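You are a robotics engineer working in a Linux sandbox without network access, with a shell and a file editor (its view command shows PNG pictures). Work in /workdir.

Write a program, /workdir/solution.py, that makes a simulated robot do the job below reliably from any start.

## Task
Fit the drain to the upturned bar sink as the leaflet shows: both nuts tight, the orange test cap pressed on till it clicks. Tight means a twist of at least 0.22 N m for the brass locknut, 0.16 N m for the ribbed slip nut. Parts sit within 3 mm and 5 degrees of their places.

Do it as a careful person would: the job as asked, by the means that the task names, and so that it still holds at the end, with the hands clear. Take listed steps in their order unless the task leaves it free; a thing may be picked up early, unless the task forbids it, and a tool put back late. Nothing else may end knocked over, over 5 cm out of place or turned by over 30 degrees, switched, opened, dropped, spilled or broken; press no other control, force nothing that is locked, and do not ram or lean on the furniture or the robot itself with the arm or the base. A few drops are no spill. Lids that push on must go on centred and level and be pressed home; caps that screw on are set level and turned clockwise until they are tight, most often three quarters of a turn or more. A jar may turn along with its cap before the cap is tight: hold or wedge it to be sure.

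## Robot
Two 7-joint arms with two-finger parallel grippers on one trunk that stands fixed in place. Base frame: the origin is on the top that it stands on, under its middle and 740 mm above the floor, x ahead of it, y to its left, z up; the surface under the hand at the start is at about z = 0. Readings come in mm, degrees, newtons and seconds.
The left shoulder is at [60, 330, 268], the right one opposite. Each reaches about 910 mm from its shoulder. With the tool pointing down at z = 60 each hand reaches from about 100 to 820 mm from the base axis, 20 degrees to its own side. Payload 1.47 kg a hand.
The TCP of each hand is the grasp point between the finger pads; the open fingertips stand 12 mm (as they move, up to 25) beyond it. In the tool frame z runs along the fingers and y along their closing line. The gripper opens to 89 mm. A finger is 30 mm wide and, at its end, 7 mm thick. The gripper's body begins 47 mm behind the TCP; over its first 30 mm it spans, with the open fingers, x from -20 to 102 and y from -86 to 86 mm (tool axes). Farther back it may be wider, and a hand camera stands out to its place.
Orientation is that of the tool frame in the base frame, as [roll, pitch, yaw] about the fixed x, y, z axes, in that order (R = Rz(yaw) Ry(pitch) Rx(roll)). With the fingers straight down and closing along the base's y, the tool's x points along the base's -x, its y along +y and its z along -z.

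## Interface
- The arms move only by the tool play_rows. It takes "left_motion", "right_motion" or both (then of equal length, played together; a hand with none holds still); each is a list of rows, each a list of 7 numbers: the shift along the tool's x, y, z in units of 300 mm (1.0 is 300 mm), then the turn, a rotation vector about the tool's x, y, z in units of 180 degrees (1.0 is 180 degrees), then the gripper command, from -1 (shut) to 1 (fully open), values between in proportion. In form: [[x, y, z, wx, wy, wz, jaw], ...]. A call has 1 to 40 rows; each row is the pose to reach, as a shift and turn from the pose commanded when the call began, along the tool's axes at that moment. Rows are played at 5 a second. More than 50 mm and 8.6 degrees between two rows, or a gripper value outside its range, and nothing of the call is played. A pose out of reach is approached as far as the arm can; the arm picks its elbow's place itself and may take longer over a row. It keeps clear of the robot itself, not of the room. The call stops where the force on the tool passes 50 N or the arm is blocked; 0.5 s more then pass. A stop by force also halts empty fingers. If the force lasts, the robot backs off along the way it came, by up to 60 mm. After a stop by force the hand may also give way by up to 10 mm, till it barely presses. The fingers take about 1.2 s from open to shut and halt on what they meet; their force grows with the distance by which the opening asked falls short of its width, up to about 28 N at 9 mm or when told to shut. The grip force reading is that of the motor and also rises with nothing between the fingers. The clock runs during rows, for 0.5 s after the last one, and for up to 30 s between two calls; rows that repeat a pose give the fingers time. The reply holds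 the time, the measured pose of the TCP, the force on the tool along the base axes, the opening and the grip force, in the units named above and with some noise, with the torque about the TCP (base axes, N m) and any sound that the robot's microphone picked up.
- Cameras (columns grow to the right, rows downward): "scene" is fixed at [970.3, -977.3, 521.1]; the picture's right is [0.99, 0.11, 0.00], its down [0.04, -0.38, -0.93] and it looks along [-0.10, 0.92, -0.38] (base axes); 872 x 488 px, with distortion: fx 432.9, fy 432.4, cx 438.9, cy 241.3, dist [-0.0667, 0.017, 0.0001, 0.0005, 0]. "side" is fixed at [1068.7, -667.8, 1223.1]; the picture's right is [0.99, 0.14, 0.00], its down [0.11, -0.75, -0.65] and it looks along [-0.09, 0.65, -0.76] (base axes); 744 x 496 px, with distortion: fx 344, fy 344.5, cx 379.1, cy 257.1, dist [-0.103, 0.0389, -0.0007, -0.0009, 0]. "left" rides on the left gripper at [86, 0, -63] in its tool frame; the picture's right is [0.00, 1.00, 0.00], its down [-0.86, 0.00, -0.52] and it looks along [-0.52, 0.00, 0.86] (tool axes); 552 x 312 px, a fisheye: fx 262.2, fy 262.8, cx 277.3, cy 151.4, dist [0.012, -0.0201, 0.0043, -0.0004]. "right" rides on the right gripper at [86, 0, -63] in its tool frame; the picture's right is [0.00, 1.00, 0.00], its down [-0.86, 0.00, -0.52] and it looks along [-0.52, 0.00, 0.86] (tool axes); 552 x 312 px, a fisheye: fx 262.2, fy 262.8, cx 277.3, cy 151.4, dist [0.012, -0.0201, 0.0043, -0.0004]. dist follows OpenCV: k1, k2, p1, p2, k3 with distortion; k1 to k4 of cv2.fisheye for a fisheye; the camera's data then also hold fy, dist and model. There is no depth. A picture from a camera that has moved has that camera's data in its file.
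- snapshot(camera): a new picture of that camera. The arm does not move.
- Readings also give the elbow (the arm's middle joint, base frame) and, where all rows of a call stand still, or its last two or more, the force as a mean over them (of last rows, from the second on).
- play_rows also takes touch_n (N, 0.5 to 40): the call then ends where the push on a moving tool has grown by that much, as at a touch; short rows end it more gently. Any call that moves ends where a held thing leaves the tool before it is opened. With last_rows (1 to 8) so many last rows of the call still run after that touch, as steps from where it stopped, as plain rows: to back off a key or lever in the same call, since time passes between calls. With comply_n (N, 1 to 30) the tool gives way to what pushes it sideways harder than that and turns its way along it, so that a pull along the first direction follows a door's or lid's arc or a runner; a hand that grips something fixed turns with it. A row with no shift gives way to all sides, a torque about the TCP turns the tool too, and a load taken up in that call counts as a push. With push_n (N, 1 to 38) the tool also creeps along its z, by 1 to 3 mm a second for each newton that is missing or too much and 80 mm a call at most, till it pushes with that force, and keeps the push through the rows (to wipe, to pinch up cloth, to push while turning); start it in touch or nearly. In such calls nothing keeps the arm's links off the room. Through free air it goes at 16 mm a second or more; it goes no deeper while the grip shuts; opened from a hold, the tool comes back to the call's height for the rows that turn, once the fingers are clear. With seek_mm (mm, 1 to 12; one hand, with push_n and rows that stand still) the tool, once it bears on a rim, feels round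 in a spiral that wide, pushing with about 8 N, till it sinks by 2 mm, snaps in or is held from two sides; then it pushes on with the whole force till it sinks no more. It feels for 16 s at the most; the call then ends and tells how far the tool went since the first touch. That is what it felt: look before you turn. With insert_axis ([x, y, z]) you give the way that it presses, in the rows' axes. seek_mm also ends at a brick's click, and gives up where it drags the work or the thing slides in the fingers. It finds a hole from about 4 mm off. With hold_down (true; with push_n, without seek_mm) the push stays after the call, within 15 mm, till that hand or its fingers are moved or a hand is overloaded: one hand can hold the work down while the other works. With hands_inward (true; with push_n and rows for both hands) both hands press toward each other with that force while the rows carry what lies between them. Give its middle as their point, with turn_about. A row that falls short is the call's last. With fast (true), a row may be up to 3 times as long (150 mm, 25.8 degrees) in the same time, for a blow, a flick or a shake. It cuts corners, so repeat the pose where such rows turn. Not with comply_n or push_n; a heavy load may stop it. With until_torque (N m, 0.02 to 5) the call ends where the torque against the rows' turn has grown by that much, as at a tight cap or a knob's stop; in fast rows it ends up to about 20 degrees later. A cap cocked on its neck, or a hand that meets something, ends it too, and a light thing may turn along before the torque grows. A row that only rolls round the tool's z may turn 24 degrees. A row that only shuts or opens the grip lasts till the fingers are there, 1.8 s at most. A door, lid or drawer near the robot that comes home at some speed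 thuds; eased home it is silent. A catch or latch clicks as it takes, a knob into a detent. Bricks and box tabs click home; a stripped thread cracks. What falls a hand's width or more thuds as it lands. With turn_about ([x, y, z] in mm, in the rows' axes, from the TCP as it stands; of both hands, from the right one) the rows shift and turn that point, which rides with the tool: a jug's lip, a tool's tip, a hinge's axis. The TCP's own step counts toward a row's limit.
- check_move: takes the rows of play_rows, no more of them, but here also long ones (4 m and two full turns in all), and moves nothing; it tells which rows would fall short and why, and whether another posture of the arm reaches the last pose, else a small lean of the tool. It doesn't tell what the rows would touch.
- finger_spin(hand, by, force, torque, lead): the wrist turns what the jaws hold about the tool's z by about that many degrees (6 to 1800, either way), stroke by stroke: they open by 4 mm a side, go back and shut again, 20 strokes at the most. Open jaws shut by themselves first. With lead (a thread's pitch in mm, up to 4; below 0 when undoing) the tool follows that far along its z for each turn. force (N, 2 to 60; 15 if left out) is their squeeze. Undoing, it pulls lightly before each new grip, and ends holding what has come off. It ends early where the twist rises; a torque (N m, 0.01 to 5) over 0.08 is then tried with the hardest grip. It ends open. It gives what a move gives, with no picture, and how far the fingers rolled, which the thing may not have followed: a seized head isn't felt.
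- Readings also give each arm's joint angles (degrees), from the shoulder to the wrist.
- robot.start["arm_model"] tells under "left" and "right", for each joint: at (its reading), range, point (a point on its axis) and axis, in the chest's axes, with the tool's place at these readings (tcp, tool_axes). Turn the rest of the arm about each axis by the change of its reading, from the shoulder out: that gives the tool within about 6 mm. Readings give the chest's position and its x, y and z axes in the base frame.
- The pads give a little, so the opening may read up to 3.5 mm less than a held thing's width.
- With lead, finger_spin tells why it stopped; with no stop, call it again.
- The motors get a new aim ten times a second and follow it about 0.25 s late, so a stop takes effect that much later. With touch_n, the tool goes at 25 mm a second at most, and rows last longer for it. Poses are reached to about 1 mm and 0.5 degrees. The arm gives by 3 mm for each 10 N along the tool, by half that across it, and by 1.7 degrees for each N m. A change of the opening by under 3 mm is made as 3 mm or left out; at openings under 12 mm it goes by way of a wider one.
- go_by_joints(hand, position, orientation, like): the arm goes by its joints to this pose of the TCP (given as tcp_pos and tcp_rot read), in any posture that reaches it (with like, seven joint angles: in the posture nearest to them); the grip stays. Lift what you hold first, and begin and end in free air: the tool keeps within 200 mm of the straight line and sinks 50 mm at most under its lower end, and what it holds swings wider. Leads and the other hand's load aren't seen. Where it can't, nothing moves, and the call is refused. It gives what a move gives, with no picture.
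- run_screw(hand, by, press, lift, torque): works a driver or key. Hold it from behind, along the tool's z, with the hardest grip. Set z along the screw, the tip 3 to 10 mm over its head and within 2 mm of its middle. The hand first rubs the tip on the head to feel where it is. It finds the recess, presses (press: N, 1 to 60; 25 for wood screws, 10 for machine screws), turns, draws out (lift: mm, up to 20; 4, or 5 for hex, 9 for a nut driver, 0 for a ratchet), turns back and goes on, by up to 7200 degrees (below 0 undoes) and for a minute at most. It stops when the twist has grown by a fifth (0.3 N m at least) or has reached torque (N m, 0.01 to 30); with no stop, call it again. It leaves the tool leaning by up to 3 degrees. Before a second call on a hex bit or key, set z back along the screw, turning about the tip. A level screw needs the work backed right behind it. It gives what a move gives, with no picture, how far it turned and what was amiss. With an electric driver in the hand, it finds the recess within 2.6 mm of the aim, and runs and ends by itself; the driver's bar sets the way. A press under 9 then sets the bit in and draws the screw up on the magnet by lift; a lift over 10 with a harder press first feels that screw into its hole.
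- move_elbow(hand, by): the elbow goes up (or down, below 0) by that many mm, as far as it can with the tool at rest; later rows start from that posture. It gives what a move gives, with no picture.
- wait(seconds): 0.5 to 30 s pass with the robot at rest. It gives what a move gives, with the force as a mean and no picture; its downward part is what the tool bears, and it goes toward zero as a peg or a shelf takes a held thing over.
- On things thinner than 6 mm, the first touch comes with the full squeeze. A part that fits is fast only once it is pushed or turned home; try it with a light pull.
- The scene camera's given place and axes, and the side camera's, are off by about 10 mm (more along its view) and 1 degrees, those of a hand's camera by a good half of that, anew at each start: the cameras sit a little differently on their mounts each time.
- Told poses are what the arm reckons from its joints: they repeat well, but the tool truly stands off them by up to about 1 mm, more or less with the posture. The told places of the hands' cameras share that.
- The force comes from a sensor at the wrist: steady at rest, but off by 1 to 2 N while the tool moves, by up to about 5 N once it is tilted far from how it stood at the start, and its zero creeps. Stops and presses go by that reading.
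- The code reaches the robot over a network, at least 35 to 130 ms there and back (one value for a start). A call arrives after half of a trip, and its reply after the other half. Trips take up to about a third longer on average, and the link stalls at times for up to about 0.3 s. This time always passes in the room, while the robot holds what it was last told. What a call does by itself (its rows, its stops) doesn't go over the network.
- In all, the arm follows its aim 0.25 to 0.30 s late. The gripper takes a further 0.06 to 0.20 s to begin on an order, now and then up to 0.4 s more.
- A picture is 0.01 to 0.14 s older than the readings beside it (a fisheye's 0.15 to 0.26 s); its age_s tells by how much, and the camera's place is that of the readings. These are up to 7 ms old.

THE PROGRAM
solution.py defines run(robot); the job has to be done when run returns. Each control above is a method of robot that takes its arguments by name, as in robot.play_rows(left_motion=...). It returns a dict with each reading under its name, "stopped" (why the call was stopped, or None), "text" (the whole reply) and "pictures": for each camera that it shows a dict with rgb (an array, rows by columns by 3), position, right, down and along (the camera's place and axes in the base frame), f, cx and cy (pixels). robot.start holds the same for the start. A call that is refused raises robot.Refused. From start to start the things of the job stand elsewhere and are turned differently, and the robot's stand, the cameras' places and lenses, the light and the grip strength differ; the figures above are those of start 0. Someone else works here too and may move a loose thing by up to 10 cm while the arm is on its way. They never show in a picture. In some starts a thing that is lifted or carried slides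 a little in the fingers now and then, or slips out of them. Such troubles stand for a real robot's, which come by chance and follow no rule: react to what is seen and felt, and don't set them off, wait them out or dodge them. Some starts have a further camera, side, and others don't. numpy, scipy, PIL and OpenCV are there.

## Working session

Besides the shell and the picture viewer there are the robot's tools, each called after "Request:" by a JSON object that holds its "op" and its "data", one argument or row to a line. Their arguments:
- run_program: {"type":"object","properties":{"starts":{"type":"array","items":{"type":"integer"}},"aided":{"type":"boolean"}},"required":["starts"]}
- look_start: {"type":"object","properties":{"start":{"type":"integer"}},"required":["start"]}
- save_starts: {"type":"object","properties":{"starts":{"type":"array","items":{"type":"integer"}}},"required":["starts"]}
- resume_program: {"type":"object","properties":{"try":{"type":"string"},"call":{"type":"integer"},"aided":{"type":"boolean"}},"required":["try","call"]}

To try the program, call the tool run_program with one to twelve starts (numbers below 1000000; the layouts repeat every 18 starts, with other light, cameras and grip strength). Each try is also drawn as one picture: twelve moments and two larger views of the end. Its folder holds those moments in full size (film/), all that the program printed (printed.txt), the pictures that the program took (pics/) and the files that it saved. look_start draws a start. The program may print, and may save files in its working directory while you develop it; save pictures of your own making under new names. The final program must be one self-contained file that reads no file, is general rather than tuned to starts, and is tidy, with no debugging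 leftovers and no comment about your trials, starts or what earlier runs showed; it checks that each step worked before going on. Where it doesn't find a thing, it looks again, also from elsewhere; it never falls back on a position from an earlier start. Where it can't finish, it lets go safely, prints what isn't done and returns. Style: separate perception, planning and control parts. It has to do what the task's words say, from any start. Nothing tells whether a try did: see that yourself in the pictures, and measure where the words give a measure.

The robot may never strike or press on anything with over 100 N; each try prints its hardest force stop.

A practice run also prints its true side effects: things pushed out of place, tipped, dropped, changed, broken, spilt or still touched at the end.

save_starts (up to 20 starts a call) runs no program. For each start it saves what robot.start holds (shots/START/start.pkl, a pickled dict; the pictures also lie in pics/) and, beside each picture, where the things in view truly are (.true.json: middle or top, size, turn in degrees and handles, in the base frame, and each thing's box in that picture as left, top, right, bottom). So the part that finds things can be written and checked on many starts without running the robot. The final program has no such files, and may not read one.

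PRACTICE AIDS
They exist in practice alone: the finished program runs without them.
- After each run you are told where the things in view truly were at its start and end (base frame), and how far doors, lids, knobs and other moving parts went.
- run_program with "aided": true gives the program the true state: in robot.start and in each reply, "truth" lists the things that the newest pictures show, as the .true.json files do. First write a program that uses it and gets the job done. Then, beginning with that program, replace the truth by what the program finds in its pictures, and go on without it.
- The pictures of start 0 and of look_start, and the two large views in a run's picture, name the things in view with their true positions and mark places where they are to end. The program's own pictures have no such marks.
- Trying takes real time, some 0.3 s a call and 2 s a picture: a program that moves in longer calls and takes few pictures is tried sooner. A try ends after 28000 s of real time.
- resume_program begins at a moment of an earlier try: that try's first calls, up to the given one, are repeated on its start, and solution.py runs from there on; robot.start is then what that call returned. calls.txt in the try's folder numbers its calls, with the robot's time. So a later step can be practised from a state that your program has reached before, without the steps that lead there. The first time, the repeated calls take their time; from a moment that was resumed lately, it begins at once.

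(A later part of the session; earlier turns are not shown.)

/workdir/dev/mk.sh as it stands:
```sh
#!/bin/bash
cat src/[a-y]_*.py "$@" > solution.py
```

Request:
{"op": "resume_program", "data": {
  "try": "066_start148",
  "call": 243,
  "aided": true
}}

```text
start 148: the program ran to its end; ended at 598 s after 149 calls; force stops 0; side effects: none; picture: runs/072_start148/film.png
truly, at the start (base frame, mm): upturned bar sink middle [420.0, 36.0, 70.0], turned 51.0 degrees; rubber gasket middle [280.0, -229.0, 23.0], turned 45.0 degrees; friction ring middle [174.0, -221.0, 22.0], turned 45.0 degrees; tailpiece washer middle [680.0, 70.0, 6.0], turned -172.0 degrees; flanged tailpiece middle [476.0, 290.0, 17.0], turned -126.0 degrees; brass locknut middle [168.0, -115.0, 27.0], turned 45.0 degrees; ribbed slip nut middle [718.0, 267.0, 15.0], turned -118.0 degrees; test cap middle [588.0, 177.0, 19.0], turned 101.0 degrees; leaflet middle [281.0, 324.0, 133.0], turned 46.0 degrees; ring board middle [199.0, -196.0, 11.0], turned 45.0 degrees; pipe board middle [618.0, 230.0, 15.0], turned 47.0 degrees
truly, at the end (base frame, mm): upturned bar sink middle [419.0, 36.0, 70.0], turned 48.0 degrees; rubber gasket middle [419.0, 37.0, 102.0], turned 178.0 degrees; friction ring middle [419.0, 36.0, 105.0], turned 16.0 degrees; tailpiece washer middle [680.0, 70.0, 6.0], turned -172.0 degrees; flanged tailpiece middle [476.0, 290.0, 17.0], turned -126.0 degrees; brass locknut middle [419.0, 36.0, 111.0], turned -86.0 degrees; ribbed slip nut middle [718.0, 267.0, 15.0], turned -118.0 degrees; test cap middle [588.0, 177.0, 19.0], turned 101.0 degrees; leaflet middle [281.0, 324.0, 133.0], turned 46.0 degrees; pipe board middle [618.0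, 230.0, 15.0], turned 47.0 degrees
#38 Setback: the locknut did not take the thread.
#144 OK locknut
```

```bash
cd /workdir && mkdir -p dev/bak/src_ctx15a && cp src/* dev/bak/src_ctx15a/ && dev/mk.sh dev/trace.py
```

```text
(no output)
```

Request:
{"op": "run_program", "data": {
  "starts": [168,169,170,171,172,173,174,175,176,177,178,179],
  "aided": true
}}

```text
start 168: the program ran to its end; ended at 914 s after 585 calls; force stops 0; side effects: none; picture: runs/073_start168/film.png
truly, at the start (base frame, mm): upturned bar sink middle [479.0, 42.0, 70.0], turned 86.0 degrees; rubber gasket middle [589.0, -205.0, 23.0], turned 98.0 degrees; friction ring middle [519.0, -286.0, 22.0], turned 98.0 degrees; tailpiece washer middle [503.0, 228.0, 6.0], turned 54.0 degrees; flanged tailpiece middle [557.0, 467.0, 38.0], turned 13.0 degrees; brass locknut middle [431.0, -227.0, 27.0], turned 98.0 degrees; ribbed slip nut middle [350.0, 413.0, 9.0], turned 178.0 degrees; test cap middle [528.0, 395.0, 19.0], turned 75.0 degrees; leaflet middle [187.0, -16.0, 133.0], turned 91.0 degrees; pipe board middle [490.0, 360.0, 15.0], turned 90.0 degrees
truly, at the end (base frame, mm): upturned bar sink middle [475.0, 41.0, 70.0], turned 85.0 degrees; rubber gasket middle [475.0, 40.0, 102.0], turned -2.0 degrees; friction ring middle [475.0, 41.0, 105.0], turned 176.0 degrees; flanged tailpiece middle [476.0, 41.0, 180.0], turned 57.0 degrees; brass locknut middle [475.0, 41.0, 111.0], turned -163.0 degrees; ribbed slip nut middle [475.0, 41.0, 140.0], turned 166.0 degrees; test cap middle [476.0, 41.0, 212.0], turned 75.0 degrees; pipe board middle [490.0, 360.0, 15.0], turned 90.0 degrees; ring board middle [515.0, -251.0, 11.0], turned 98.0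 degrees
#330 Setback: the tailpiece is no longer where it was.
done 7/7, 54 pictures, cpu 78s, wall 1448s

start 169: the program ran to its end; ended at 917 s after 611 calls; force stops 0; side effects: none; picture: runs/073_start169/film.png
truly, at the start (base frame, mm): upturned bar sink middle [516.0, 9.0, 70.0], turned 91.0 degrees; rubber gasket middle [569.0, -235.0, 23.0], turned 101.0 degrees; friction ring middle [504.0, -320.0, 22.0], turned 101.0 degrees; tailpiece washer middle [349.0, 229.0, 6.0], turned 169.0 degrees; flanged tailpiece middle [426.0, 484.0, 17.0], turned 168.0 degrees; brass locknut middle [412.0, -267.0, 27.0], turned 101.0 degrees; ribbed slip nut middle [606.0, 267.0, 13.0], turned 97.0 degrees; test cap middle [632.0, 356.0, 10.0], turned 92.0 degrees; leaflet middle [212.0, -58.0, 133.0], turned 84.0 degrees; pipe board middle [490.0, 360.0, 15.0], turned 90.0 degrees; ring board middle [497.0, -285.0, 11.0], turned 101.0 degrees
truly, at the end (base frame, mm): upturned bar sink middle [513.0, 8.0, 70.0], turned 89.0 degrees; rubber gasket middle [512.0, 7.0, 102.0], turned 170.0 degrees; friction ring middle [512.0, 8.0, 105.0], turned 178.0 degrees; tailpiece washer middle [513.0, 8.0, 141.0], turned 13.0 degrees; flanged tailpiece middle [513.0, 8.0, 180.0], turned 52.0 degrees; brass locknut middle [513.0, 8.0, 111.0], turned -159.0 degrees; ribbed slip nut middle [513.0, 8.0, 140.0], turned -36.0 degrees; test cap middle [513.0, 8.0, 212.0], turned 157.0 degrees; pipe board middle [490.0, 360.0, 15.0], turned 90.0 degrees; ring board middle [497.0, -285.0, 11.0], turned 101.0 degrees
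#314 Setback: the left arm was stopped: stopped (left hand): the held thing left the tool; the commanded pose is now the measured one.
#314 Setback: the tailpiece is not in the hand.
done 7/7, 57 pictures, cpu 77s, wall 1462s

start 170: the program ran to its end; ended at 1029 s after 656 calls; force stops 0; side effects: none; picture: runs/073_start170/film.png
truly, at the start (base frame, mm): upturned bar sink middle [498.0, 78.0, 70.0], turned -107.0 degrees; rubber gasket middle [569.0, -175.0, 23.0], turned 87.0 degrees; friction ring middle [486.0, -240.0, 22.0], turned 87.0 degrees; tailpiece washer middle [496.0, 395.0, 15.0], turned -85.0 degrees; flanged tailpiece middle [350.0, 403.0, 17.0], turned 85.0 degrees; brass locknut middle [410.0, -165.0, 27.0], turned 87.0 degrees; ribbed slip nut middle [349.0, 297.0, 9.0], turned -27.0 degrees; test cap middle [632.0, 344.0, 10.0], turned -113.0 degrees; leaflet middle [215.0, -10.0, 133.0], turned 90.0 degrees
truly, at the end (base frame, mm): upturned bar sink middle [499.0, 80.0, 70.0], turned -108.0 degrees; rubber gasket middle [499.0, 81.0, 102.0], turned 176.0 degrees; friction ring middle [500.0, 81.0, 105.0], turned 178.0 degrees; tailpiece washer middle [500.0, 81.0, 141.0], turned -108.0 degrees; flanged tailpiece middle [500.0, 80.0, 180.0], turned 123.0 degrees; brass locknut middle [499.0, 80.0, 111.0], turned 2.0 degrees; ribbed slip nut middle [499.0, 80.0, 140.0], turned -142.0 degrees; test cap middle [500.0, 80.0, 212.0], turned -157.0 degrees; pipe board middle [490.0, 360.0, 15.0], turned 90.0 degrees
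done 7/7, 59 pictures, cpu 88s, wall 1612s

start 171: the program ran to its end; ended at 1068 s after 717 calls; force stops 0; side effects: none; picture: runs/073_start171/film.png
truly, at the start (base frame, mm): upturned bar sink middle [497.0, 30.0, 70.0], turned 165.0 degrees; rubber gasket middle [579.0, -245.0, 23.0], turned 108.0 degrees; friction ring middle [525.0, -336.0, 22.0], turned 108.0 degrees; tailpiece washer middle [624.0, 468.0, 6.0], turned -16.0 degrees; flanged tailpiece middle [393.0, 527.0, 17.0], turned 24.0 degrees; brass locknut middle [427.0, -295.0, 27.0], turned 108.0 degrees; ribbed slip nut middle [529.0, 482.0, 18.0], turned -94.0 degrees; test cap middle [494.0, 262.0, 10.0], turned -30.0 degrees; leaflet middle [197.0, -42.0, 133.0], turned 87.0 degrees; pipe board middle [509.0, 399.0, 15.0], turned 94.0 degrees; ring board middle [514.0, -303.0, 11.0], turned 108.0 degrees
truly, at the end (base frame, mm): upturned bar sink middle [498.0, 29.0, 70.0], turned 151.0 degrees; rubber gasket middle [498.0, 30.0, 102.0], turned 1.0 degrees; friction ring middle [497.0, 29.0, 105.0], turned -3.0 degrees; tailpiece washer middle [499.0, 29.0, 141.0], turned -54.0 degrees; flanged tailpiece middle [499.0, 29.0, 180.0], turned -164.0 degrees; brass locknut middle [498.0, 29.0, 111.0], turned -175.0 degrees; ribbed slip nut middle [498.0, 29.0, 140.0], turned -139.0 degrees; test cap middle [499.0, 29.0, 212.0], turned 77.0 degrees; pipe board middle [509.0, 399.0, 15.0], turned 94.0 degrees; ring board middle [514.0, -303.0, 11.0], turned 108.0 degrees
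truly, parts that move: teal box left front ear turns from 90 (shut) to 0 (open) degrees: 0 at the start, 0 to 0 on the way, 0 at the end; teal box front wall turns from 90 (shut) to 0 (open) degrees: 0 at the start, 0 to 0 on the way, 0 at the end
#444 Setback: the left arm was stopped: stopped (left hand): the held thing left the tool; the commanded pose is now the measured one.
#444 Setback: the slip nut is not in the hand.
#615 Setback: the left arm was stopped: stopped in row 3 (left hand): the held thing left the tool; the commanded pose is now the measured one.
#616 Setback: the test cap is not in the hand.
done 7/7, 66 pictures, cpu 91s, wall 1592s

start 172: the program ran to its end; ended at 981 s after 623 calls; force stops 0; side effects: none; picture: runs/073_start172/film.png
truly, at the start (base frame, mm): upturned bar sink middle [476.0, 30.0, 70.0], turned 104.0 degrees; rubber gasket middle [590.0, -233.0, 23.0], turned 103.0 degrees; friction ring middle [528.0, -319.0, 22.0], turned 103.0 degrees; tailpiece washer middle [376.0, 274.0, 6.0], turned 117.0 degrees; flanged tailpiece middle [419.0, 507.0, 18.0], turned 3.0 degrees; brass locknut middle [434.0, -269.0, 27.0], turned 103.0 degrees; ribbed slip nut middle [623.0, 234.0, 9.0], turned 1.0 degrees; test cap middle [554.0, 492.0, 10.0], turned -22.0 degrees; leaflet middle [170.0, -30.0, 133.0], turned 87.0 degrees; pipe board middle [490.0, 360.0, 15.0], turned 90.0 degrees
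truly, at the end (base frame, mm): upturned bar sink middle [473.0, 28.0, 70.0], turned 99.0 degrees; rubber gasket middle [474.0, 29.0, 102.0], turned -172.0 degrees; friction ring middle [474.0, 29.0, 105.0], turned -172.0 degrees; tailpiece washer middle [474.0, 29.0, 141.0], turned -49.0 degrees; flanged tailpiece middle [474.0, 29.0, 180.0], turned 80.0 degrees; brass locknut middle [473.0, 28.0, 111.0], turned 48.0 degrees; ribbed slip nut middle [473.0, 28.0, 140.0], turned -110.0 degrees; test cap middle [474.0, 29.0, 212.0], turned -97.0 degrees; pipe board middle [490.0, 360.0, 15.0], turned 90.0 degrees; ring board middle [520.0, -285.0, 11.0], turned 103.0 degrees
#311 Setback: the tailpiece is no longer where it was.
done 7/7, 54 pictures, cpu 75s, wall 1646s

start 173: the program ran to its end; ended at 1170 s after 799 calls; force stops 0; side effects: none; picture: runs/073_start173/film.png
truly, at the start (base frame, mm): upturned bar sink middle [491.0, 17.0, 70.0], turned 74.0 degrees; rubber gasket middle [629.0, -254.0, 23.0], turned 90.0 degrees; friction ring middle [550.0, -325.0, 22.0], turned 90.0 degrees; tailpiece washer middle [543.0, 307.0, 15.0], turned 160.0 degrees; flanged tailpiece middle [440.0, 341.0, 47.0], turned 84.0 degrees; brass locknut middle [469.0, -255.0, 27.0], turned 90.0 degrees; ribbed slip nut middle [533.0, 378.0, 18.0], turned -106.0 degrees; test cap middle [364.0, 303.0, 16.0], turned 105.0 degrees; leaflet middle [193.0, -4.0, 133.0], turned 85.0 degrees; pipe board middle [486.0, 320.0, 15.0], turned 68.0 degrees; ring board middle [549.0, -290.0, 11.0], turned 90.0 degrees
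truly, at the end (base frame, mm): upturned bar sink middle [493.0, 14.0, 70.0], turned 71.0 degrees; rubber gasket middle [492.0, 14.0, 102.0], turned 28.0 degrees; friction ring middle [493.0, 14.0, 105.0], turned 86.0 degrees; tailpiece washer middle [494.0, 15.0, 141.0], turned 105.0 degrees; flanged tailpiece middle [494.0, 15.0, 180.0], turned 15.0 degrees; brass locknut middle [493.0, 14.0, 111.0], turned -161.0 degrees; ribbed slip nut middle [493.0, 14.0, 140.0], turned 167.0 degrees; test cap middle [494.0, 15.0, 212.0], turned 50.0 degrees; ring board middle [549.0, -290.0, 11.0], turned 90.0 degrees; pipe board middle [486.0, 320.0, 15.0], turned 68.0 degrees
done 7/7, 53 pictures, cpu 76s, wall 2057s

start 174: the program ran to its end; ended at 1311 s after 900 calls; force stops 0; side effects: none; picture: runs/073_start174/film.png
truly, at the start (base frame, mm): upturned bar sink middle [514.0, 72.0, 70.0], turned 99.0 degrees; rubber gasket middle [623.0, -174.0, 23.0], turned 87.0 degrees; friction ring middle [539.0, -240.0, 22.0], turned 87.0 degrees; tailpiece washer middle [402.0, 423.0, 15.0], turned -179.0 degrees; flanged tailpiece middle [627.0, 347.0, 38.0], turned -101.0 degrees; brass locknut middle [463.0, -166.0, 27.0], turned 87.0 degrees; ribbed slip nut middle [481.0, 550.0, 14.0], turned -145.0 degrees; test cap middle [406.0, 276.0, 10.0], turned -4.0 degrees; leaflet middle [182.0, 42.0, 133.0], turned 91.0 degrees; pipe board middle [467.0, 443.0, 15.0], turned 105.0 degrees; ring board middle [541.0, -205.0, 11.0], turned 87.0 degrees
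truly, at the end (base frame, mm): upturned bar sink middle [514.0, 69.0, 70.0], turned 98.0 degrees; rubber gasket middle [515.0, 69.0, 102.0], turned 1.0 degrees; friction ring middle [515.0, 69.0, 105.0], turned -2.0 degrees; tailpiece washer middle [515.0, 69.0, 141.0], turned -118.0 degrees; flanged tailpiece middle [515.0, 70.0, 180.0], turned -41.0 degrees; brass locknut middle [514.0, 69.0, 111.0], turned 150.0 degrees; ribbed slip nut middle [514.0, 69.0, 140.0], turned 114.0 degrees; test cap middle [515.0, 70.0, 212.0], turned 26.0 degrees; pipe board middle [467.0, 443.0, 15.0], turned 105.0 degrees
#464 Setback: the left arm was stopped: stopped in row 3 (left hand): the held thing left the tool; the commanded pose is now the measured one.
#465 Setback: the slip nut is not in the hand.
done 7/7, 61 pictures, cpu 89s, wall 2097s

start 175: the program ran to its end; ended at 977 s after 610 calls; force stops 0; side effects: none; picture: runs/073_start175/film.png
truly, at the start (base frame, mm): upturned bar sink middle [498.0, 9.0, 70.0], turned 12.0 degrees; rubber gasket middle [618.0, -266.0, 23.0], turned 77.0 degrees; friction ring middle [525.0, -316.0, 22.0], turned 77.0 degrees; tailpiece washer middle [621.0, 299.0, 17.0], turned 88.0 degrees; flanged tailpiece middle [370.0, 237.0, 38.0], turned -126.0 degrees; brass locknut middle [462.0, -230.0, 27.0], turned 77.0 degrees; ribbed slip nut middle [388.0, 424.0, 9.0], turned -25.0 degrees; test cap middle [634.0, 405.0, 19.0], turned -55.0 degrees; leaflet middle [194.0, 67.0, 133.0], turned 88.0 degrees; pipe board middle [548.0, 358.0, 15.0], turned 99.0 degrees; ring board middle [532.0, -282.0, 11.0], turned 77.0 degrees
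truly, at the end (base frame, mm): upturned bar sink middle [497.0, 14.0, 70.0], turned 10.0 degrees; rubber gasket middle [496.0, 15.0, 102.0], turned 167.0 degrees; friction ring middle [497.0, 13.0, 105.0], turned 163.0 degrees; tailpiece washer middle [497.0, 14.0, 141.0], turned -13.0 degrees; flanged tailpiece middle [497.0, 14.0, 180.0], turned -121.0 degrees; brass locknut middle [497.0, 14.0, 111.0], turned 152.0 degrees; ribbed slip nut middle [497.0, 14.0, 140.0], turned -33.0 degrees; test cap middle [497.0, 14.0, 212.0], turned 71.0 degrees; pipe board middle [548.0, 358.0, 15.0], turned 99.0 degrees; ring board middle [532.0, -282.0, 11.0], turned 77.0 degrees
truly, parts that move: work light head turns from 0 (shut) to 60 (open) degrees: 0 at the start, 0 to 0 on the way, 0 at the end
#182 Setback: the right arm was stopped: stopped in row 4 (right hand): the held thing left the tool; the commanded pose is now the measured one.
#184 Setback: the locknut is not in the hand.
done 7/7, 56 pictures, cpu 86s, wall 1551s

start 176: the program ran to its end; ended at 943 s after 629 calls; force stops 0; side effects: none; picture: runs/073_start176/film.png
truly, at the start (base frame, mm): upturned bar sink middle [481.0, 107.0, 70.0], turned 160.0 degrees; rubber gasket middle [604.0, -225.0, 23.0], turned 86.0 degrees; friction ring middle [519.0, -289.0, 22.0], turned 86.0 degrees; tailpiece washer middle [349.0, 469.0, 6.0], turned -74.0 degrees; flanged tailpiece middle [439.0, 374.0, 47.0], turned 6.0 degrees; brass locknut middle [444.0, -213.0, 27.0], turned 86.0 degrees; ribbed slip nut middle [631.0, 447.0, 9.0], turned -114.0 degrees; test cap middle [484.0, 522.0, 10.0], turned -1.0 degrees; leaflet middle [175.0, 33.0, 133.0], turned 87.0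 degrees; ring board middle [521.0, -254.0, 11.0], turned 86.0 degrees
truly, at the end (base frame, mm): upturned bar sink middle [478.0, 105.0, 70.0], turned 157.0 degrees; rubber gasket middle [478.0, 105.0, 102.0], turned -9.0 degrees; friction ring middle [478.0, 105.0, 105.0], turned 174.0 degrees; tailpiece washer middle [478.0, 105.0, 141.0], turned -104.0 degrees; flanged tailpiece middle [478.0, 106.0, 180.0], turned -36.0 degrees; brass locknut middle [478.0, 105.0, 111.0], turned 138.0 degrees; ribbed slip nut middle [478.0, 105.0, 140.0], turned 76.0 degrees; test cap middle [478.0, 106.0, 212.0], turned -104.0 degrees; pipe board middle [488.0, 403.0, 15.0], turned 89.0 degrees; ring board middle [521.0, -254.0, 11.0], turned 86.0 degrees
done 7/7, 52 pictures, cpu 81s, wall 1544s

start 177: the program ran to its end; ended at 915 s after 621 calls; force stops 0; side effects: none; picture: runs/073_start177/film.png
truly, at the start (base frame, mm): upturned bar sink middle [472.0, 13.0, 70.0], turned -79.0 degrees; rubber gasket middle [600.0, -233.0, 23.0], turned 95.0 degrees; friction ring middle [527.0, -310.0, 22.0], turned 95.0 degrees; tailpiece washer middle [626.0, 371.0, 6.0], turned -102.0 degrees; flanged tailpiece middle [627.0, 492.0, 38.0], turned 129.0 degrees; brass locknut middle [441.0, -247.0, 27.0], turned 95.0 degrees; ribbed slip nut middle [492.0, 491.0, 9.0], turned -45.0 degrees; test cap middle [370.0, 394.0, 19.0], turned -139.0 degrees; leaflet middle [181.0, -12.0, 133.0], turned 96.0 degrees; pipe board middle [462.0, 332.0, 15.0], turned 93.0 degrees; ring board middle [524.0, -275.0, 11.0], turned 95.0 degrees
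truly, at the end (base frame, mm): upturned bar sink middle [475.0, 13.0, 70.0], turned -83.0 degrees; rubber gasket middle [476.0, 14.0, 102.0], turned -177.0 degrees; friction ring middle [476.0, 14.0, 105.0], turned 166.0 degrees; flanged tailpiece middle [476.0, 14.0, 180.0], turned -117.0 degrees; brass locknut middle [475.0, 13.0, 111.0], turned -168.0 degrees; ribbed slip nut middle [475.0, 13.0, 140.0], turned -138.0 degrees; test cap middle [476.0, 14.0, 212.0], turned -78.0 degrees; pipe board middle [462.0, 332.0, 15.0], turned 93.0 degrees; ring board middle [524.0, -275.0, 11.0], turned 95.0 degrees
done 7/7, 51 pictures, cpu 70s, wall 1468s

start 178: the program ran to its end; ended at 913 s after 583 calls; force stops 0; side effects: none; picture: runs/073_start178/film.png
truly, at the start (base frame, mm): upturned bar sink middle [490.0, 89.0, 70.0], turned 9.0 degrees; rubber gasket middle [616.0, -184.0, 23.0], turned 91.0 degrees; friction ring middle [537.0, -256.0, 22.0], turned 91.0 degrees; tailpiece washer middle [523.0, 548.0, 6.0], turned -24.0 degrees; flanged tailpiece middle [531.0, 281.0, 38.0], turned -12.0 degrees; brass locknut middle [456.0, -188.0, 27.0], turned 91.0 degrees; ribbed slip nut middle [629.0, 502.0, 9.0], turned 59.0 degrees; test cap middle [368.0, 297.0, 10.0], turned 109.0 degrees; pipe board middle [490.0, 410.0, 15.0], turned 90.0 degrees; leaflet middle [200.0, -9.0, 133.0], turned 96.0 degrees
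truly, at the end (base frame, mm): upturned bar sink middle [490.0, 87.0, 70.0], turned 8.0 degrees; rubber gasket middle [490.0, 86.0, 102.0], turned 175.0 degrees; friction ring middle [489.0, 86.0, 105.0], turned -174.0 degrees; tailpiece washer middle [491.0, 88.0, 141.0], turned -49.0 degrees; flanged tailpiece middle [490.0, 87.0, 180.0], turned -91.0 degrees; brass locknut middle [490.0, 87.0, 111.0], turned 150.0 degrees; ribbed slip nut middle [490.0, 87.0, 140.0], turned 172.0 degrees; test cap middle [490.0, 87.0, 212.0], turned 48.0 degrees; pipe board middle [490.0, 410.0, 15.0], turned 90.0 degrees
#189 Setback: the right arm was stopped: stopped (right hand): the held thing left the tool; the commanded pose is now the measured one.
#190 Setback: the locknut is not in the hand.
done 7/7, 52 pictures, cpu 73s, wall 1464s

start 179: the program ran to its end; ended at 928 s after 599 calls; force stops 0; side effects: none; picture: runs/073_start179/film.png
truly, at the start (base frame, mm): upturned bar sink middle [438.0, 35.0, 70.0], turned 48.0 degrees; rubber gasket middle [331.0, -248.0, 23.0], turned 31.0 degrees; friction ring middle [230.0, -216.0, 22.0], turned 31.0 degrees; tailpiece washer middle [674.0, 416.0, 11.0], turned -107.0 degrees; flanged tailpiece middle [702.0, 100.0, 38.0], turned 13.0 degrees; brass locknut middle [248.0, -111.0, 27.0], turned 31.0 degrees; ribbed slip nut middle [588.0, 155.0, 9.0], turned 46.0 degrees; test cap middle [714.0, 367.0, 19.0], turned -145.0 degrees; leaflet middle [277.0, 303.0, 133.0], turned 49.0 degrees; ring board middle [260.0, -197.0, 11.0], turned 31.0 degrees; pipe board middle [690.0, 288.0, 15.0], turned 46.0 degrees
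truly, at the end (base frame, mm): upturned bar sink middle [433.0, 39.0, 70.0], turned 46.0 degrees; rubber gasket middle [434.0, 38.0, 102.0], turned 163.0 degrees; friction ring middle [434.0, 38.0, 105.0], turned -3.0 degrees; tailpiece washer middle [433.0, 39.0, 141.0], turned 131.0 degrees; flanged tailpiece middle [433.0, 39.0, 180.0], turned 9.0 degrees; brass locknut middle [433.0, 39.0, 111.0], turned 157.0 degrees; ribbed slip nut middle [433.0, 39.0, 140.0], turned 44.0 degrees; test cap middle [433.0, 39.0, 212.0], turned 169.0 degrees; pipe board middle [690.0, 288.0, 15.0], turned 46.0 degrees; leaflet middle [277.0, 303.0, 133.0], turned 49.0 degrees
#310 Setback: the tailpiece is no longer where it was.
#387 Setback: a finger met something beside the slip nut.
#402 Setback: the slip nut is no longer where it was.
done 7/7, 60 pictures, cpu 89s, wall 1423s
```

```bash
cd /workdir; python dev/sum.py 073 2>&1 | cut -c1-260 | head -60; grep -n "tighten\|twist_released\|advance" runs/073_start171/log.txt | cut -c1-150 | awk 'NR>=1' | tail -70 | head -70 | grep -v "turned [0-9]\{1,3\} "
```

```text
== 073_start168
   #330 p34 475s sight_again tailpiece [542.5 455.9 24.5] t104.4 y-35 s=0.42| err [-14.5 -11.1 -13.5] t0 y13.0
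   #330 p34 475s >> Setback: the tailpiece is no longer where it was.
   #343 p36 496s sight_on_stack tailpiece washer [475.4 43.3 141.2] t1.2 y-74 s=1.48| err [-1.6 2.3 0.2] t0 y-19.0
   T1447(.22 .45 .51) rel0.35 T1435(.30 .30 .28) rel0.25 | min again 0.42 held 1.16 stack 0.53 on_stack 1.47 | end #585 p54 914s
== 073_start169
   #103 p14 126s sight_held rubber gasket from [ -0.6 -22.9 18.3] ax0.3 to [ -2.3 -24.6 18.5] t179.4 y-79 s=1.77 ax0.5 | err [-2.5 -0.4 1.2] t0
   #314 p36 433s    stopped go_by_joints stopped (left hand): the held thing left the tool; the commanded pose is now the measured one
   #314 p36 433s    text go_by_joints ['stopped (left hand): the held thing left the tool; the commanded pose is now the measured one']
   #314 p36 433s >> Setback: the left arm was stopped: stopped (left hand): the held thing left the tool; the commanded pose is now the measured one.
   #314 p36 433s >> Setback: the tailpiece is not in the hand.
   T1441(.25 .58 .56) rel0.46 p42:probes1 p43:probes4 T1441(-.01 .44 .42) rel0.34 | min again 1.27 held 0.99 stack 0.47 on_stack 1.43 | end #611 p57 916s
== 073_start170
   #160 p20 215s    REFUSED go_by_joints it found no way there; nothing right [ 118.  -14. -106.  133.  -19.   45.  -60.] [ 97.   9. -74. 108.   2.  59. -60.]
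   #161 p20 215s    REFUSED go_by_joints it found no way there; nothing right [ 118.  -14. -106.  133.  -19.   45.  -60.] [ 95.   8. -72. 108.   0.  59. -74.]
   #162 p20 215s    REFUSED go_by_joints it found no way there; nothing right [ 118.  -14. -106.  133.  -19.   45.  -60.] [ 97.   9. -74. 108.   2.  59. -45.]
   #163 p20 215s    REFUSED go_by_joints it found no way there; nothing right [ 118.  -14. -106.  133.  -19.   45.  -60.] [ 95.   9. -72. 108.   0.  59. -89.]
   #164 p20 215s    REFUSED go_by_joints it found no way there; nothing right [ 118.  -14. -106.  133.  -19.   45.  -60.] [ 97.   9. -74. 108.   2.  59. -30.]
   #458 p48 665s sight_again slip nut [351.1 295.6 9.1] t0.0 y0 s=1.42| err [ 2.1 -1.4 0.1] t0 y-27.0
   #485 p51 710s sight_on_stack slip nut [500.6 80.8 148.6] t0.3 y16 s=1.39| err [1.6 0.8 8.6] t0 y-56.0
   #494 p52 720s sight_stack [501.1 80.6 140. ] t0.0 y73 s=0.44| err [2.1 0.6 0. ] t0 y-107.0
   #593 p53 939s sight_stack [501.6 80.2 140. ] t0.0 y73 s=0.57| err [2.6 0.2 0. ] t0 y-108.0
   #593 p53 939s sight_on_stack slip nut [501.5 80.1 139.6] t0.4 y-103 s=1.74| err [ 2.5 0.1 -0.4] t0 y-142.0
   #653 p59 1023s sight_stack [501. 80.7 140. ] t0.0 y73 s=0.59| err [2. 0.7 0. ] t0 y-108.0
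   p17:tamp T1446(.39 .63 .58) rel0.48 p36:examine p44:probes1 p45:probes4 T1436(.28 .31 .24) rel0.26 | min again 1.24 held 1.17 stack 0.44 on_stack 1.39 | end #656 p59 1029s
== 073_start171
   #422 p41 583s sight_on_stack tailpiece [497.3 28. 180.4] t0.6 y120 s=1.65| err [-0.7 -2. 0.4] t0 y-161.0
   #444 p44 613s    stopped go_by_joints stopped (left hand): the held thing left the tool; the commanded pose is now the measured one
   #444 p44 613s    text go_by_joints ['heard: thud', 'stopped (left hand): the held thing left the tool; the commanded pose is now the measured one']
   #444 p44 613s >> Setback: the left arm was stopped: stopped (left hand): the held thing left the tool; the commanded pose is now the measured one.
   #444 p44 613s >> Setback: the slip nut is not in the hand.
   #455 p45 627s sight_on_stack slip nut [499.1 29.1 147.8] t0.4 y75 s=0.73| err [-105.9 -147.9 138.8] t0 y-84.0
   #615 p56 938s    stopped play_rows stopped in row 3 (left hand): the held thing left the tool; the commanded pose is now the measured one
   #615 p56 938s    text play_rows ['stopped in row 3 (left hand): the held thing left the tool; the commanded pose is now the measured one']
   #615 p56 938s >> Setback: the left arm was stopped: stopped in row 3 (left hand): the held thing left the tool; the commanded pose is now the measured one.
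   #616 p56 939s >> Setback: the test cap is not in the hand.
   #641 p59 971s sight_again test cap [495.1 230.8 9.7] t0.0 y0 s=1.08| err [ -5.9 -5.2 -10.3] t90 y0.0
   #656 p61 989s sight_again test cap [500.4 233.8 19.8] t90.0 y179 s=1.69| err [-0.6 -2.2 -0.2] t90 y0.0
   #662 p62 995s sight_again test cap [500.4 233.7 20. ] t91.8 y-0 s=1.69| err [-0.6 -2.3 0. ] t90 y0.0
   p17:tamp T1443(.13 .73 .63) rel0.20 T1447(.26 .66 .71) rel0.27 T1455(.57 .89 .84) rel0.40 T1439(.30 .78 .85) rel0.62 | min again 1.08 held 0.99 stack 0.49 on_stack 0.73 | end #717 p66 1068s
== 073_start172
   #97 p11 136s sight_again rubber gasket [ 588.4 -235.2 23. ] t0.0 y0 s=1.43| err [-1.6 -2.2 -0. ] t0 y103.0
   #103 p12 142s sight_again rubber gasket [ 588.5 -235.1 23. ] t0.0 y0 s=1.44| err [-1.5 -2.1 -0. ] t0 y103.0
   #120 p14 165s sight_held rubber gasket from [ 0.5 -23.7 18.5] ax0.0 to [ 0.2 -22.8 17.1] t179.1 y-92 s=1.72 ax-0.9 | err [ 0.3 2.2 -0.4] t0
   #120 p14 165s sight_stack [476. 27.1 140. ] t0.0 y13 s=0.62| err [-0. -2.9 0. ] t0 y104.0
   #128 p15 174s sight_stack [475.5 27.3 140. ] t0.0 y13 s=0.56| err [-0.5 -2.7 0. ] t0 y104.0
   #128 p15 174s sight_on_stack rubber gasket [476.1 27.9 101.3] t0.5 y92 s=1.62| err [-0.9 -2.1 -0.7] t0 y-167.0
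   #150 p19 204s sight_held friction ring from [-0.4 0.4 14.2] ax-0.5 to [-2.4 1.2 14.4] t179.7 y-92 s=1.74 ax0.1 | err [-0.4 2. 0.2] t1
   #150 p19 204s sight_stack [475.5 27.1 140. ] t0.0 y13 s=0.58| err [-0.5 -2.9 0. ] t0 y104.0
   #161 p20 220s sight_stack [475.7 27.2 140. ] t0.0 y13 s=0.59| err [-0.3 -2.8 0. ] t0 y104.0
   #161 p20 220s sight_on_stack friction ring [475.9 27.5 104.8] t0.4 y92 s=1.71| err [-1.1 -2.5 -0.2] t0 y-166.0
   #167 p21 228s sight_again locknut [ 432.8 -271.1 26.4] t0.0 y12 s=1.62| err [-1.2 -2.1 -0.6] t0 y103.0
   #171 p22 232s sight_again locknut [ 432.8 -271.2 26.4] t0.0 y13 s=1.85| err [-1.2 -2.2 -0.6] t0 y103.0
   #178 p23 243s sight_held locknut from [ 0.1 -0. 15. ] ax0.1 to [ 0.3 -0.2 15.3] t179.6 y68 s=1.86 ax0.4 | err [-2.9 -1. 0.3] t0
   #182 p24 248s sight_held locknut from [ 0.3 -0.2 15.3] ax0.4 to [ 0.4 0.5 15. ] t179.6 y68 s=1.80 ax0.4 | err [-2.2 1.4 0.2] t1
   #182 p24 248s sight_stack [475.7 27.2 140. ] t0.0 y13 s=0.61| err [-0.3 -2.8 0. ] t0 y104.0
   #190 p25 262s sight_stack [475.4 26.7 140. ] t0.0 y13 s=0.63| err [-0.6 -2.3 0. ] t0 y104.0
   #190 p25 262s sight_on_stack locknut [475.3 26.7 120.4] t0.1 y-37 s=1.65| err [-0.7 -2.3 0.4] t0 y53.0
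   #253 p27 378s sight_stack [473.7 26. 140. ] t0.0 y13 s=0.62| err [-0.3 -2. 0. ] t0 y100.0
   #253 p27 378s sight_on_stack locknut [473.9 25.9 111. ] t0.1 y93 s=1.74| err [-0.1 -2.1 0. ] t0 y49.0
109:#261 p28 364s advance 270 turned 1080 z114.1 tw -0.00 F[-1.6 -3.5  1.6] 
111:#266 p28 381s advance 270 turned 1350 z112.4 tw 0.00 F[-2.  -0.8  0.6] 
113:#270 p28 391s advance 89 turned 1439 z111.9 tw -0.34 F[0.4 0.  0.5] 
115:#274 p28 396s advance 90 turned 1440 z111.9 tw 0.25 F[-0.9 -1.   1.8] 
117:#275 p28 397s advance 92 turned 1442 z111.9 tw 0.64 F[-2.6 -2.7  5.9] 
120:#277 p28 399s advance 93 turned 1443 z111.9 tw 0.73 F[-1.9 -2.8  5.3] 
123:#278 p28 400s tighten True 
130:#285 p28 408s twist_released 0.20 
132:#288 p28 412s advance 92 turned 1442 z111.9 tw -0.29 F[0.  0.6 0.4] 
134:#292 p28 416s advance 94 turned 1444 z111.9 tw 0.47 F[-1.7 -1.2  3.6] 
137:#294 p28 418s advance 95 turned 1445 z111.9 tw 0.64 F[-2.3 -0.3  5. ] 
140:#296 p28 420s advance 97 turned 1447 z111.9 tw 0.66 F[0.3 0.1 3.7] 
143:#297 p28 421s tighten True 
150:#304 p28 429s twist_released 0.27 
152:#307 p28 433s advance 99 turned 1449 z111.8 tw 0.03 F[-2.  -0.8  0.2] 
154:#311 p28 437s advance 101 turned 1451 z111.8 tw 0.27 F[-3.1 -2.1  3.7] 
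156:#312 p28 438s advance 102 turned 1452 z111.8 tw 0.79 F[-1.4  0.1  2.9] 
159:#314 p28 440s advance 104 turned 1454 z111.8 tw 0.34 F[0.  1.3 2.7] 
162:#316 p28 442s advance 105 turned 1455 z111.8 tw 0.89 F[-0.1 -0.3  4.8] 
165:#317 p28 443s tighten True 
172:#324 p28 450s twist_released 0.40 
291:#561 p53 846s advance 90 turned 1080 z142.6 tw 0.07 F[ 0.1 -2.8  1.7] 
293:#565 p53 856s advance 90 turned 1170 z142.0 tw 0.06 F[ 1.5 -2.   1.6] 
295:#569 p53 868s advance 90 turned 1260 z141.5 tw 0.11 F[ 0.6 -3.7  1.8] 
297:#573 p53 879s advance 90 turned 1350 z140.9 tw 0.11 F[ 0.7 -2.3  1.7] 
299:#577 p53 889s advance 86 turned 1436 z140.4 tw -0.11 F[-1.2  0.3  1.3] 
301:#581 p53 894s advance 88 turned 1438 z140.4 tw 0.32 F[-4.1 -1.2  6.9] 
304:#583 p53 896s advance 89 turned 1439 z140.4 tw 0.78 F[-1.2 -1.1  6.1] 
307:#584 p53 897s tighten True 
314:#591 p53 905s twist_released 0.62 
```

```bash
cd /workdir && cat src/a_geom.py && sed -n 1,150p src/b_parts.py && cat src/c_view.py
```

```text
import itertools
from contextlib import suppress
from dataclasses import dataclass, field, replace
from functools import cached_property

import cv2
import numpy as np
from scipy import ndimage
from scipy.optimize import least_squares
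from scipy.spatial.transform import Rotation

UP = np.array([0.0, 0.0, 1.0])


def vec(*values):
    return np.array(values, float)


def unit(v):
    return v / np.maximum(np.linalg.norm(v, axis=-1, keepdims=True), 1e-12)


def turn(axis, degrees=1.0):
    """Rotation about `axis` by its length times `degrees`."""
    return Rotation.from_rotvec(np.asarray(axis, float) * degrees, degrees=True).as_matrix()


def turn_between(start, end):
    """Rotation vector in degrees, in the base frame, from one orientation to another."""
    return Rotation.from_matrix(end @ np.swapaxes(start, -1, -2)).as_rotvec(degrees=True)


def heading(degrees):
    return vec(np.cos(np.radians(degrees)), np.sin(np.radians(degrees)), 0.0)


def bearing(v):
    return float(np.degrees(np.arctan2(v[1], v[0])))


def wrap(degrees, period=360.0):
    return (degrees + period / 2) % period - period / 2


def pointing_down(yaw):
    """Tool orientation with the fingers straight down and the camera on the side `yaw`."""
    return np.column_stack([heading(yaw), heading(yaw - 90.0), -UP])


def at_height(point, z):
    return vec(point[0], point[1], z)


def gap_xy(a, b):
    return float(np.hypot(a[0] - b[0], a[1] - b[1]))


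def frame_on(axis):
    """Orthonormal frame whose third column is `axis`."""
    side = unit(np.cross(vec(0, 1, 0) if abs(axis[1]) < 0.9 else vec(1, 0, 0), axis))
    return np.column_stack([side, np.cross(axis, side), axis])


class Shape:
    """A solid of revolution. The profile (radius, height) runs anticlockwise; `flats` makes the outside a polygon."""
    CELL = 0.2

    def __init__(self, profile, flats=0):
        self.profile, self.flats = np.array(profile, float), flats
        self.radius = self.profile[:, 0].max()
        self.low, self.high = self.profile[:, 1].min(), self.profile[:, 1].max()
        along = unit(np.roll(self.profile, -1, axis=0) - self.profile)
        self.normals = np.column_stack([along[:, 1], -along[:, 0]])
        self.section = np.zeros((int((self.high - self.low) / self.CELL) + 3, int(self.radius / self.CELL) + 3), np.uint8)
        cv2.fillPoly(self.section, [np.round((self.profile - (0, self.low)) / self.CELL + (0, 1)).astype(np.int32)], 1)
        self.section = ndimage.binary_erosion(self.section)

    def contains(self, points):
        column = np.hypot(points[..., 0], points[..., 1]) / self.CELL + 0.5
        row = (points[..., 2] - self.low) / self.CELL + 1.5
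        rows, columns = self.section.shape
        return self.section[np.clip(row, 0, rows - 1).astype(int), np.minimum(column, columns - 1).astype(int)]

    def hides(self, points, eye):
        """Whether the solid stands between each point and the eye, all in its own frame."""
        ray = unit(eye - points)
        middle = vec(0, 0, (self.low + self.high) / 2)
        reach = np.hypot(self.radius, (self.high - self.low) / 2)
        depths = np.sum((middle - points) * ray, axis=1)[:, None] + np.arange(-reach, reach, 0.9)
        return np.any(self.contains(points[:, None] + ray[:, None] * depths[..., None]) & (depths > 0.6), axis=1)

    def lowest(self, pose):
        return pose.centre[2] + np.min(self.profile[:, 1] * pose.axis[2] - self.profile[:, 0] * np.hypot(*pose.axis[:2]))

    def bounds(self, pose):
        half = vec(self.radius, self.radius, (self.high - self.low) / 2)
        return Block(pose.place(vec(0, 0, (self.high + self.low) / 2)), half, pose.axes, cylinder=True)

    def ring(self, radius, height, angles):
        """Points round the axis and the level directions that the surface faces there."""
        facing = angles
        if self.flats and radius == self.radius:
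            pitch = 2 * np.pi / self.flats
            facing = (np.floor(angles / pitch) + 0.5) * pitch
            radius = radius / np.cos(angles - facing)
        points = np.column_stack([radius * np.cos(angles), radius * np.sin(angles), np.full(len(angles), height)])
        return points, np.column_stack([np.cos(facing), np.sin(facing), np.zeros(len(angles))])

    def depth_in(self, pose, blocks):
        """How deep the solid would reach into the blocks."""
        rims = np.vstack([self.ring(radius, height, np.radians(np.arange(0, 360, 15)))[0] for radius, height in self.profile])
        return max(0.0, *(-block.distance(pose.place(rims)).min() for block in blocks))

    def edges(self, eye):
        """Edges seen from the eye: points, tangents, and the outward direction where they end the silhouette."""
        found = []
        angles = np.radians(np.arange(3.75, 360, 7.5))
        for i, (radius, height) in enumerate(self.profile):
            if radius > 0:
                points, out = self.ring(radius, height, angles)
                before, after = (out * n[0] + UP * n[1] for n in self.normals[[i - 1, i]])
                seen = [np.sum((eye - points) * n, axis=1) > 0 for n in (before, after)]
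                outward = (before + after) * (seen[0] != seen[1])[:, None]
                found.append([a[seen[0] | seen[1]] for a in (points, np.cross(UP, out), outward)])
            next_radius, next_height = self.profile[(i + 1) % len(self.profile)]
            distance = np.hypot(eye[0], eye[1])
            if not self.flats and radius == next_radius and next_height - height > 4 and distance > 1.2 * radius:
                grazing = np.arctan2(eye[1], eye[0]) + np.arccos(radius / distance) * vec(-1, 1)
                for level in np.arange(height + 1.5, next_height - 1, 2.0):
                    points, out = self.ring(radius, level, grazing)
                    found.append([points, np.tile(UP, (2, 1)), out])
        points, tangents, outward = (np.vstack(column) for column in zip(*found))
        seen = ~self.hides(points, eye)
        return points[seen], tangents[seen], outward[seen]

    def surface(self, eye):
        """Points spread over the outer faces that the eye sees."""
        found = []
        angles = np.radians(np.arange(7.5, 360, 15))
        for a, b, normal in zip(self.profile, np.roll(self.profile, -1, axis=0), self.normals):
            count = int(np.linalg.norm(b - a) / 8) + 1
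            if normal[0] > -0.5 and np.linalg.norm(b - a) > 1.9:
                for t in (np.arange(count) + 0.5) / count:
                    points, out = self.ring(*(a + (b - a) * t), angles)
                    found.append(points[np.sum(unit(eye - points) * (out * normal[0] + UP * normal[1]), axis=1) > 0.3])
        points = np.vstack(found)
        return points[~self.hides(points, eye)]


@dataclass
class Pose:
    """Where a part is: its middle, and its axes as columns (the third points up once it is fitted)."""
    centre: np.ndarray
    axes: np.ndarray = field(default_factory=lambda: np.eye(3))

    @property
    def axis(self):
        return self.axes[:, 2]

    @property
    def tilt(self):
        return float(np.degrees(np.arccos(np.clip(self.axis[2], -1, 1))))

    def place(self, points):
        return points @ self.axes.T + self.centre

    def local(self, points):
        return (points - self.centre) @ self.axes

    def nudged(self, change, axes=np.eye(3)):
        """Shifted by the first three numbers and turned by the last three (degrees), both along the given axes."""
        return Pose(self.centre + axes @ change[:3], turn(axes @ change[3:6]) @ self.axes)

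    def raised(self, height):
        return Pose(self.centre + height * UP, self.axes)

    def drawn_back(self, distance):
        return Pose(self.centre - distance * self.axis, self.axes)

    def reversed(self):
        """Turned end for end about the upright."""
        return Pose(self.centre, turn(UP, 180) @ self.axes)

    def turned_over(self):
        return Pose(self.centre, self.axes * vec(1, -1, -1))

    def tilted_to(self, tilt):
        return Pose(self.centre, turn(heading(bearing(self.axis) + 90), tilt - self.tilt) @ self.axes)

    def within(self, frame):
        return Pose(frame.local(self.centre), frame.axes.T @ self.axes)

    def carried_by(self, frame):
        return Pose(frame.place(self.centre), frame.axes @ self.axes)

    def carrier(self, pose):
        """The frame that carries this pose to the given one."""
        return Pose(np.zeros(3)).within(self).carried_by(pose)


class Assembly:
    """Shapes that move as one, each with its pose in the assembly's frame."""

    def __init__(self, members):
        self.members = members

    def edges(self, eye):
        found = []
        for shape, pose in self.members:
            points, tangents, outward = shape.edges(pose.local(eye))
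            points = pose.place(points)


class View:
    """A picture from a hand: its fisheye lens, the camera's place, and the fingers and arms that hide things in it."""

    def __init__(self, picture, tool, opening, screens=(), wood=None):
        self.image = picture["rgb"].astype(np.float32)
        self.focal = vec(picture["f"], picture.get("fy", picture["f"]))
        self.middle = vec(picture["cx"], picture["cy"])
        self.dist = [*picture["dist"][::-1], 1.0]
        axes = np.column_stack([picture["right"], picture["down"], picture["along"]])
        self.told = self.frame = Pose(np.array(picture["position"], float), Rotation.from_matrix(axes).as_matrix())
        self.tool, self.opening, self.screens = tool, opening, list(screens)
        smooth = cv2.GaussianBlur(self.image, (0, 0), 0.6)
        self.slope = [cv2.Scharr(smooth, cv2.CV_32F, *order, scale=1 / 32) for order in ((1, 0), (0, 1))]
        self.light = cv2.GaussianBlur(self.image.mean(axis=2), (0, 0), 3)
        self.wood = self.wood_tone() if wood is None else wood

    def remount(self, mount):
        """Correct the told place of the camera by a shift and a turn in its own axes."""
        self.frame = Pose(np.zeros(3)).nudged(mount).carried_by(self.told)
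        return self

    def project(self, points):
        local = self.frame.local(points)
        off = np.hypot(local[..., 0], local[..., 1]) + 1e-9
        angle = np.minimum(np.arctan2(off, local[..., 2]), 1.5)
        return local[..., :2] * (angle * np.polyval(self.dist, angle ** 2) / off)[..., None] * self.focal + self.middle

    def ground(self, pixels, height):
        """Where the rays through the pixels meet a level plane; far away for rays that do not."""
        flat = (pixels - self.middle) / self.focal
        angles = np.linspace(0, 1.4, 100)
        angle = np.interp(np.linalg.norm(flat, axis=-1, keepdims=True), angles * np.polyval(self.dist, angles ** 2), angles)
        rays = np.concatenate([unit(flat) * np.sin(angle), np.cos(angle)], axis=-1) @ self.frame.axes.T
        return self.frame.centre + rays * (self.frame.centre[2] - height) / np.maximum(-rays[..., 2:], 0.02)

    def shows(self, points):
        """Whether each point lies in the picture and is not behind a finger or a screen."""
        pixels = self.project(points)
        inside = np.all((pixels > 2) & (pixels < vec(*self.image.shape[1::-1]) - 3), axis=-1)
        inside &= np.linalg.norm(pixels - self.middle, axis=-1) < self.image.shape[1] * 0.5 - 6
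        centres, radii = finger_balls(self.opening)
        centres, rays = self.tool.place(centres) - self.frame.centre, points - self.frame.centre
        lengths = np.linalg.norm(rays, axis=-1, keepdims=True)
        ahead = rays / lengths @ centres.T
        along = np.minimum(ahead, lengths)
        inside &= np.all(np.sum(centres ** 2, axis=1) + along * (along - 2 * ahead) > (radii + 1.0) ** 2, axis=-1)
        for screen in self.screens:
            inside &= ~screen.hides(points, self.frame.centre)
        return inside

    def coarse_pixels(self):
        rows, columns = self.image.shape[:2]
        return np.stack(np.meshgrid(np.arange(1.5, columns, 4), np.arange(1.5, rows, 4)), axis=-1)

    def full_size(self, mask):
        return cv2.resize(mask.astype(np.uint8), self.image.shape[1::-1], interpolation=cv2.INTER_NEAREST) > 0

    @cached_property
    def open_pixels(self):
        """Mask of the pixels that show the room rather than the robot."""
        return self.full_size(ndimage.binary_erosion(self.shows(self.ground(self.coarse_pixels(), 0.0))))

    @cached_property
    def tones(self):
        """For each pixel, in logarithms: redness, yellowness and brightness."""
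        red, green, blue = np.moveaxis(np.log(cv2.GaussianBlur(self.image, (0, 0), 0.5) + 8.0), 2, 0)
        return np.dstack([red - green, green - blue, green])

    def wood_tone(self):
        """The tones of the bench top: the commonest among the yellower pixels before the robot."""
        pixels = self.coarse_pixels()
        ground = self.ground(pixels, 0.0)
        near = (np.linalg.norm(ground - vec(420, 0, 0), axis=-1) < 600) & self.shows(ground)
        tones = sample(self.tones, pixels)[near]
        tone = np.median(tones[tones[:, 1] > np.percentile(tones[:, 1], 65)], axis=0)
        for _ in range(4):
            tone = np.median(tones[np.linalg.norm((tones - tone)[:, :2], axis=1) < 0.1], axis=0)
        return tone

    def edge_strength(self, pixels, normals):
        """Contrast across the given directions; `pixels` has a row of samples for each direction."""
        across = sum(sample(s, pixels) * normals[:, None, i, None] for i, s in enumerate(self.slope))
        return np.linalg.norm(across, axis=-1)


def sample(image, pixels):
    pixels = np.atleast_2d(pixels).astype(np.float32)
    values = cv2.remap(image, pixels.reshape(len(pixels), -1, 2), None, cv2.INTER_LINEAR, borderMode=cv2.BORDER_REPLICATE)
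    return values.reshape(pixels.shape[:-1] + image.shape[2:])


class Outline:
    """The edges of a shape as they should appear in a view."""

    def __init__(self, shape, pose, view, others=()):
        points, tangents, outward = shape.edges(pose.local(view.frame.centre))
        seen = unobstructed(pose.place(points), view, others)
        self.view, self.points = view, points[seen]
        self.pixels = view.project(pose.place(self.points))
        along = unit(view.project(pose.place(self.points + 0.1 * tangents[seen])) - self.pixels)
        self.normals = np.column_stack([along[:, 1], -along[:, 0]])
        self.outer = np.linalg.norm(outward[seen], axis=1) > 0
        out = view.project(pose.place(self.points + 0.1 * outward[seen])) - self.pixels
        self.normals[np.sum(out * self.normals, axis=1) < 0] *= -1

    def nearest_edges(self, reach):
        """Offset (pixels) along each normal to the best edge within reach, and a weight for it."""
        steps = np.arange(-reach - 0.5, reach + 0.6, 0.5)
        strength = self.view.edge_strength(self.pixels[:, None] + self.normals[:, None] * steps[:, None], self.normals)
        left, middle, right = strength[:, :-2], strength[:, 1:-1], strength[:, 2:]
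        peaks = middle * (middle >= left) * (middle > right)
        best = np.argmax(np.sqrt(peaks) * np.exp(-(steps[1:-1] / reach) ** 2), axis=1)
        a, b, c, height = (v[np.arange(len(best)), best] for v in (left, middle, right, peaks))
        offsets = steps[1:-1][best] + 0.25 * np.clip((c - a) / np.maximum(2 * b - a - c, 1e-3), -1, 1)
        return offsets, self.saturate(height[:, None], self.pixels[:, None])[:, 0]

    def saturate(self, strength, pixels):
        contrast = (strength / (sample(self.view.light, pixels) + 25.0)) ** 2
        return contrast / (contrast + 0.05 ** 2)

    def support(self, shifts):
        """Mean edge evidence (0 to 1) for the outline moved by each shift in the picture."""
        pixels = self.pixels[:, None] + shifts
        return self.saturate(self.view.edge_strength(pixels, self.normals), pixels).mean(axis=0)

    def agreement(self):
        """Share of the outline that lies on edges of the picture."""
        offsets, weights = self.nearest_edges(2.0)
        return float(np.mean(weights * np.exp(-(offsets / 0.9) ** 2)))


def agreement(shape, pose, views):
    outlines = [Outline(shape, pose, view) for view in views]
    return np.mean([outline.agreement() if len(outline.points) > 8 else 0.0 for outline in outlines])


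def unobstructed(points, view, others):
    seen = view.shows(points)
    for shape, pose in others:
        seen &= ~shape.hides(pose.local(points), pose.local(view.frame.centre))
    return seen


MOUNT_SLACK = vec(5, 5, 8, 0.5, 0.5, 0.5)


def fit(shape, pose, views, slack, others=(), axes=np.eye(3), mount=None, reaches=(4, 3, 2, 1.5, 1.5)):
    """The pose that lays the shape's edges on those of the views.

    `slack` is how far each of the six coordinates may stray (mm, degrees, along `axes`). With `mount`,
    the camera's mount is fitted too, and corrected in place.
    """
    slack = np.array([*slack, *(() if mount is None else MOUNT_SLACK)], float)
    state = np.array([*np.zeros(6), *(() if mount is None else mount)])

    def misses(values):
        moved = pose.nudged(values, axes)
        for view in views if mount is not None else ():
            view.remount(values[6:])
        return np.concatenate([np.sum((o.view.project(moved.place(o.points)) - o.pixels) * o.normals, axis=1) for o in outlines])

    for reach in reaches:
        outlines = [o for o in (Outline(shape, pose.nudged(state, axes), view, others) for view in views) if len(o.points) > 8]
        if not outlines:
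            break
        offsets, weights = (np.concatenate(column) for column in zip(*(o.nearest_edges(reach) for o in outlines)))
        jacobian = np.column_stack([misses(state + 0.05 * step) / 0.05 for step in np.eye(len(state))])
        change = np.zeros(len(state))
        for scale in (reach, reach / 2, reach / 3, reach / 4):
            trust = weights / (1 + ((jacobian @ change - offsets) / scale) ** 2) ** 2
            normal = jacobian.T * trust @ jacobian + np.diag(slack ** -2)
            change = np.linalg.solve(normal, jacobian.T @ (trust * offsets) - state / slack ** 2)
        state = state + change
        misses(state)
    if mount is not None:
        mount[:] = state[6:]
    return pose.nudged(state, axes)


def slide_onto(shape, pose, view, reach, others=()):
    """The pose, moved level by up to `reach` mm, at which the outline finds most edges."""
    outline = Outline(shape, pose, view, others)
    if len(outline.points) < 12:
        return pose
    step = np.linalg.norm(pose.centre - view.frame.centre) / view.focal[0]
    grid = np.arange(-reach, reach + step, step)
    moves = np.array([(x, y, 0) for x in grid for y in grid if np.hypot(x, y) <= reach])
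    support = outline.support(view.project(pose.centre + moves) - view.project(pose.centre))
    return Pose(pose.centre + moves[np.argmax(support)], pose.axes)
```

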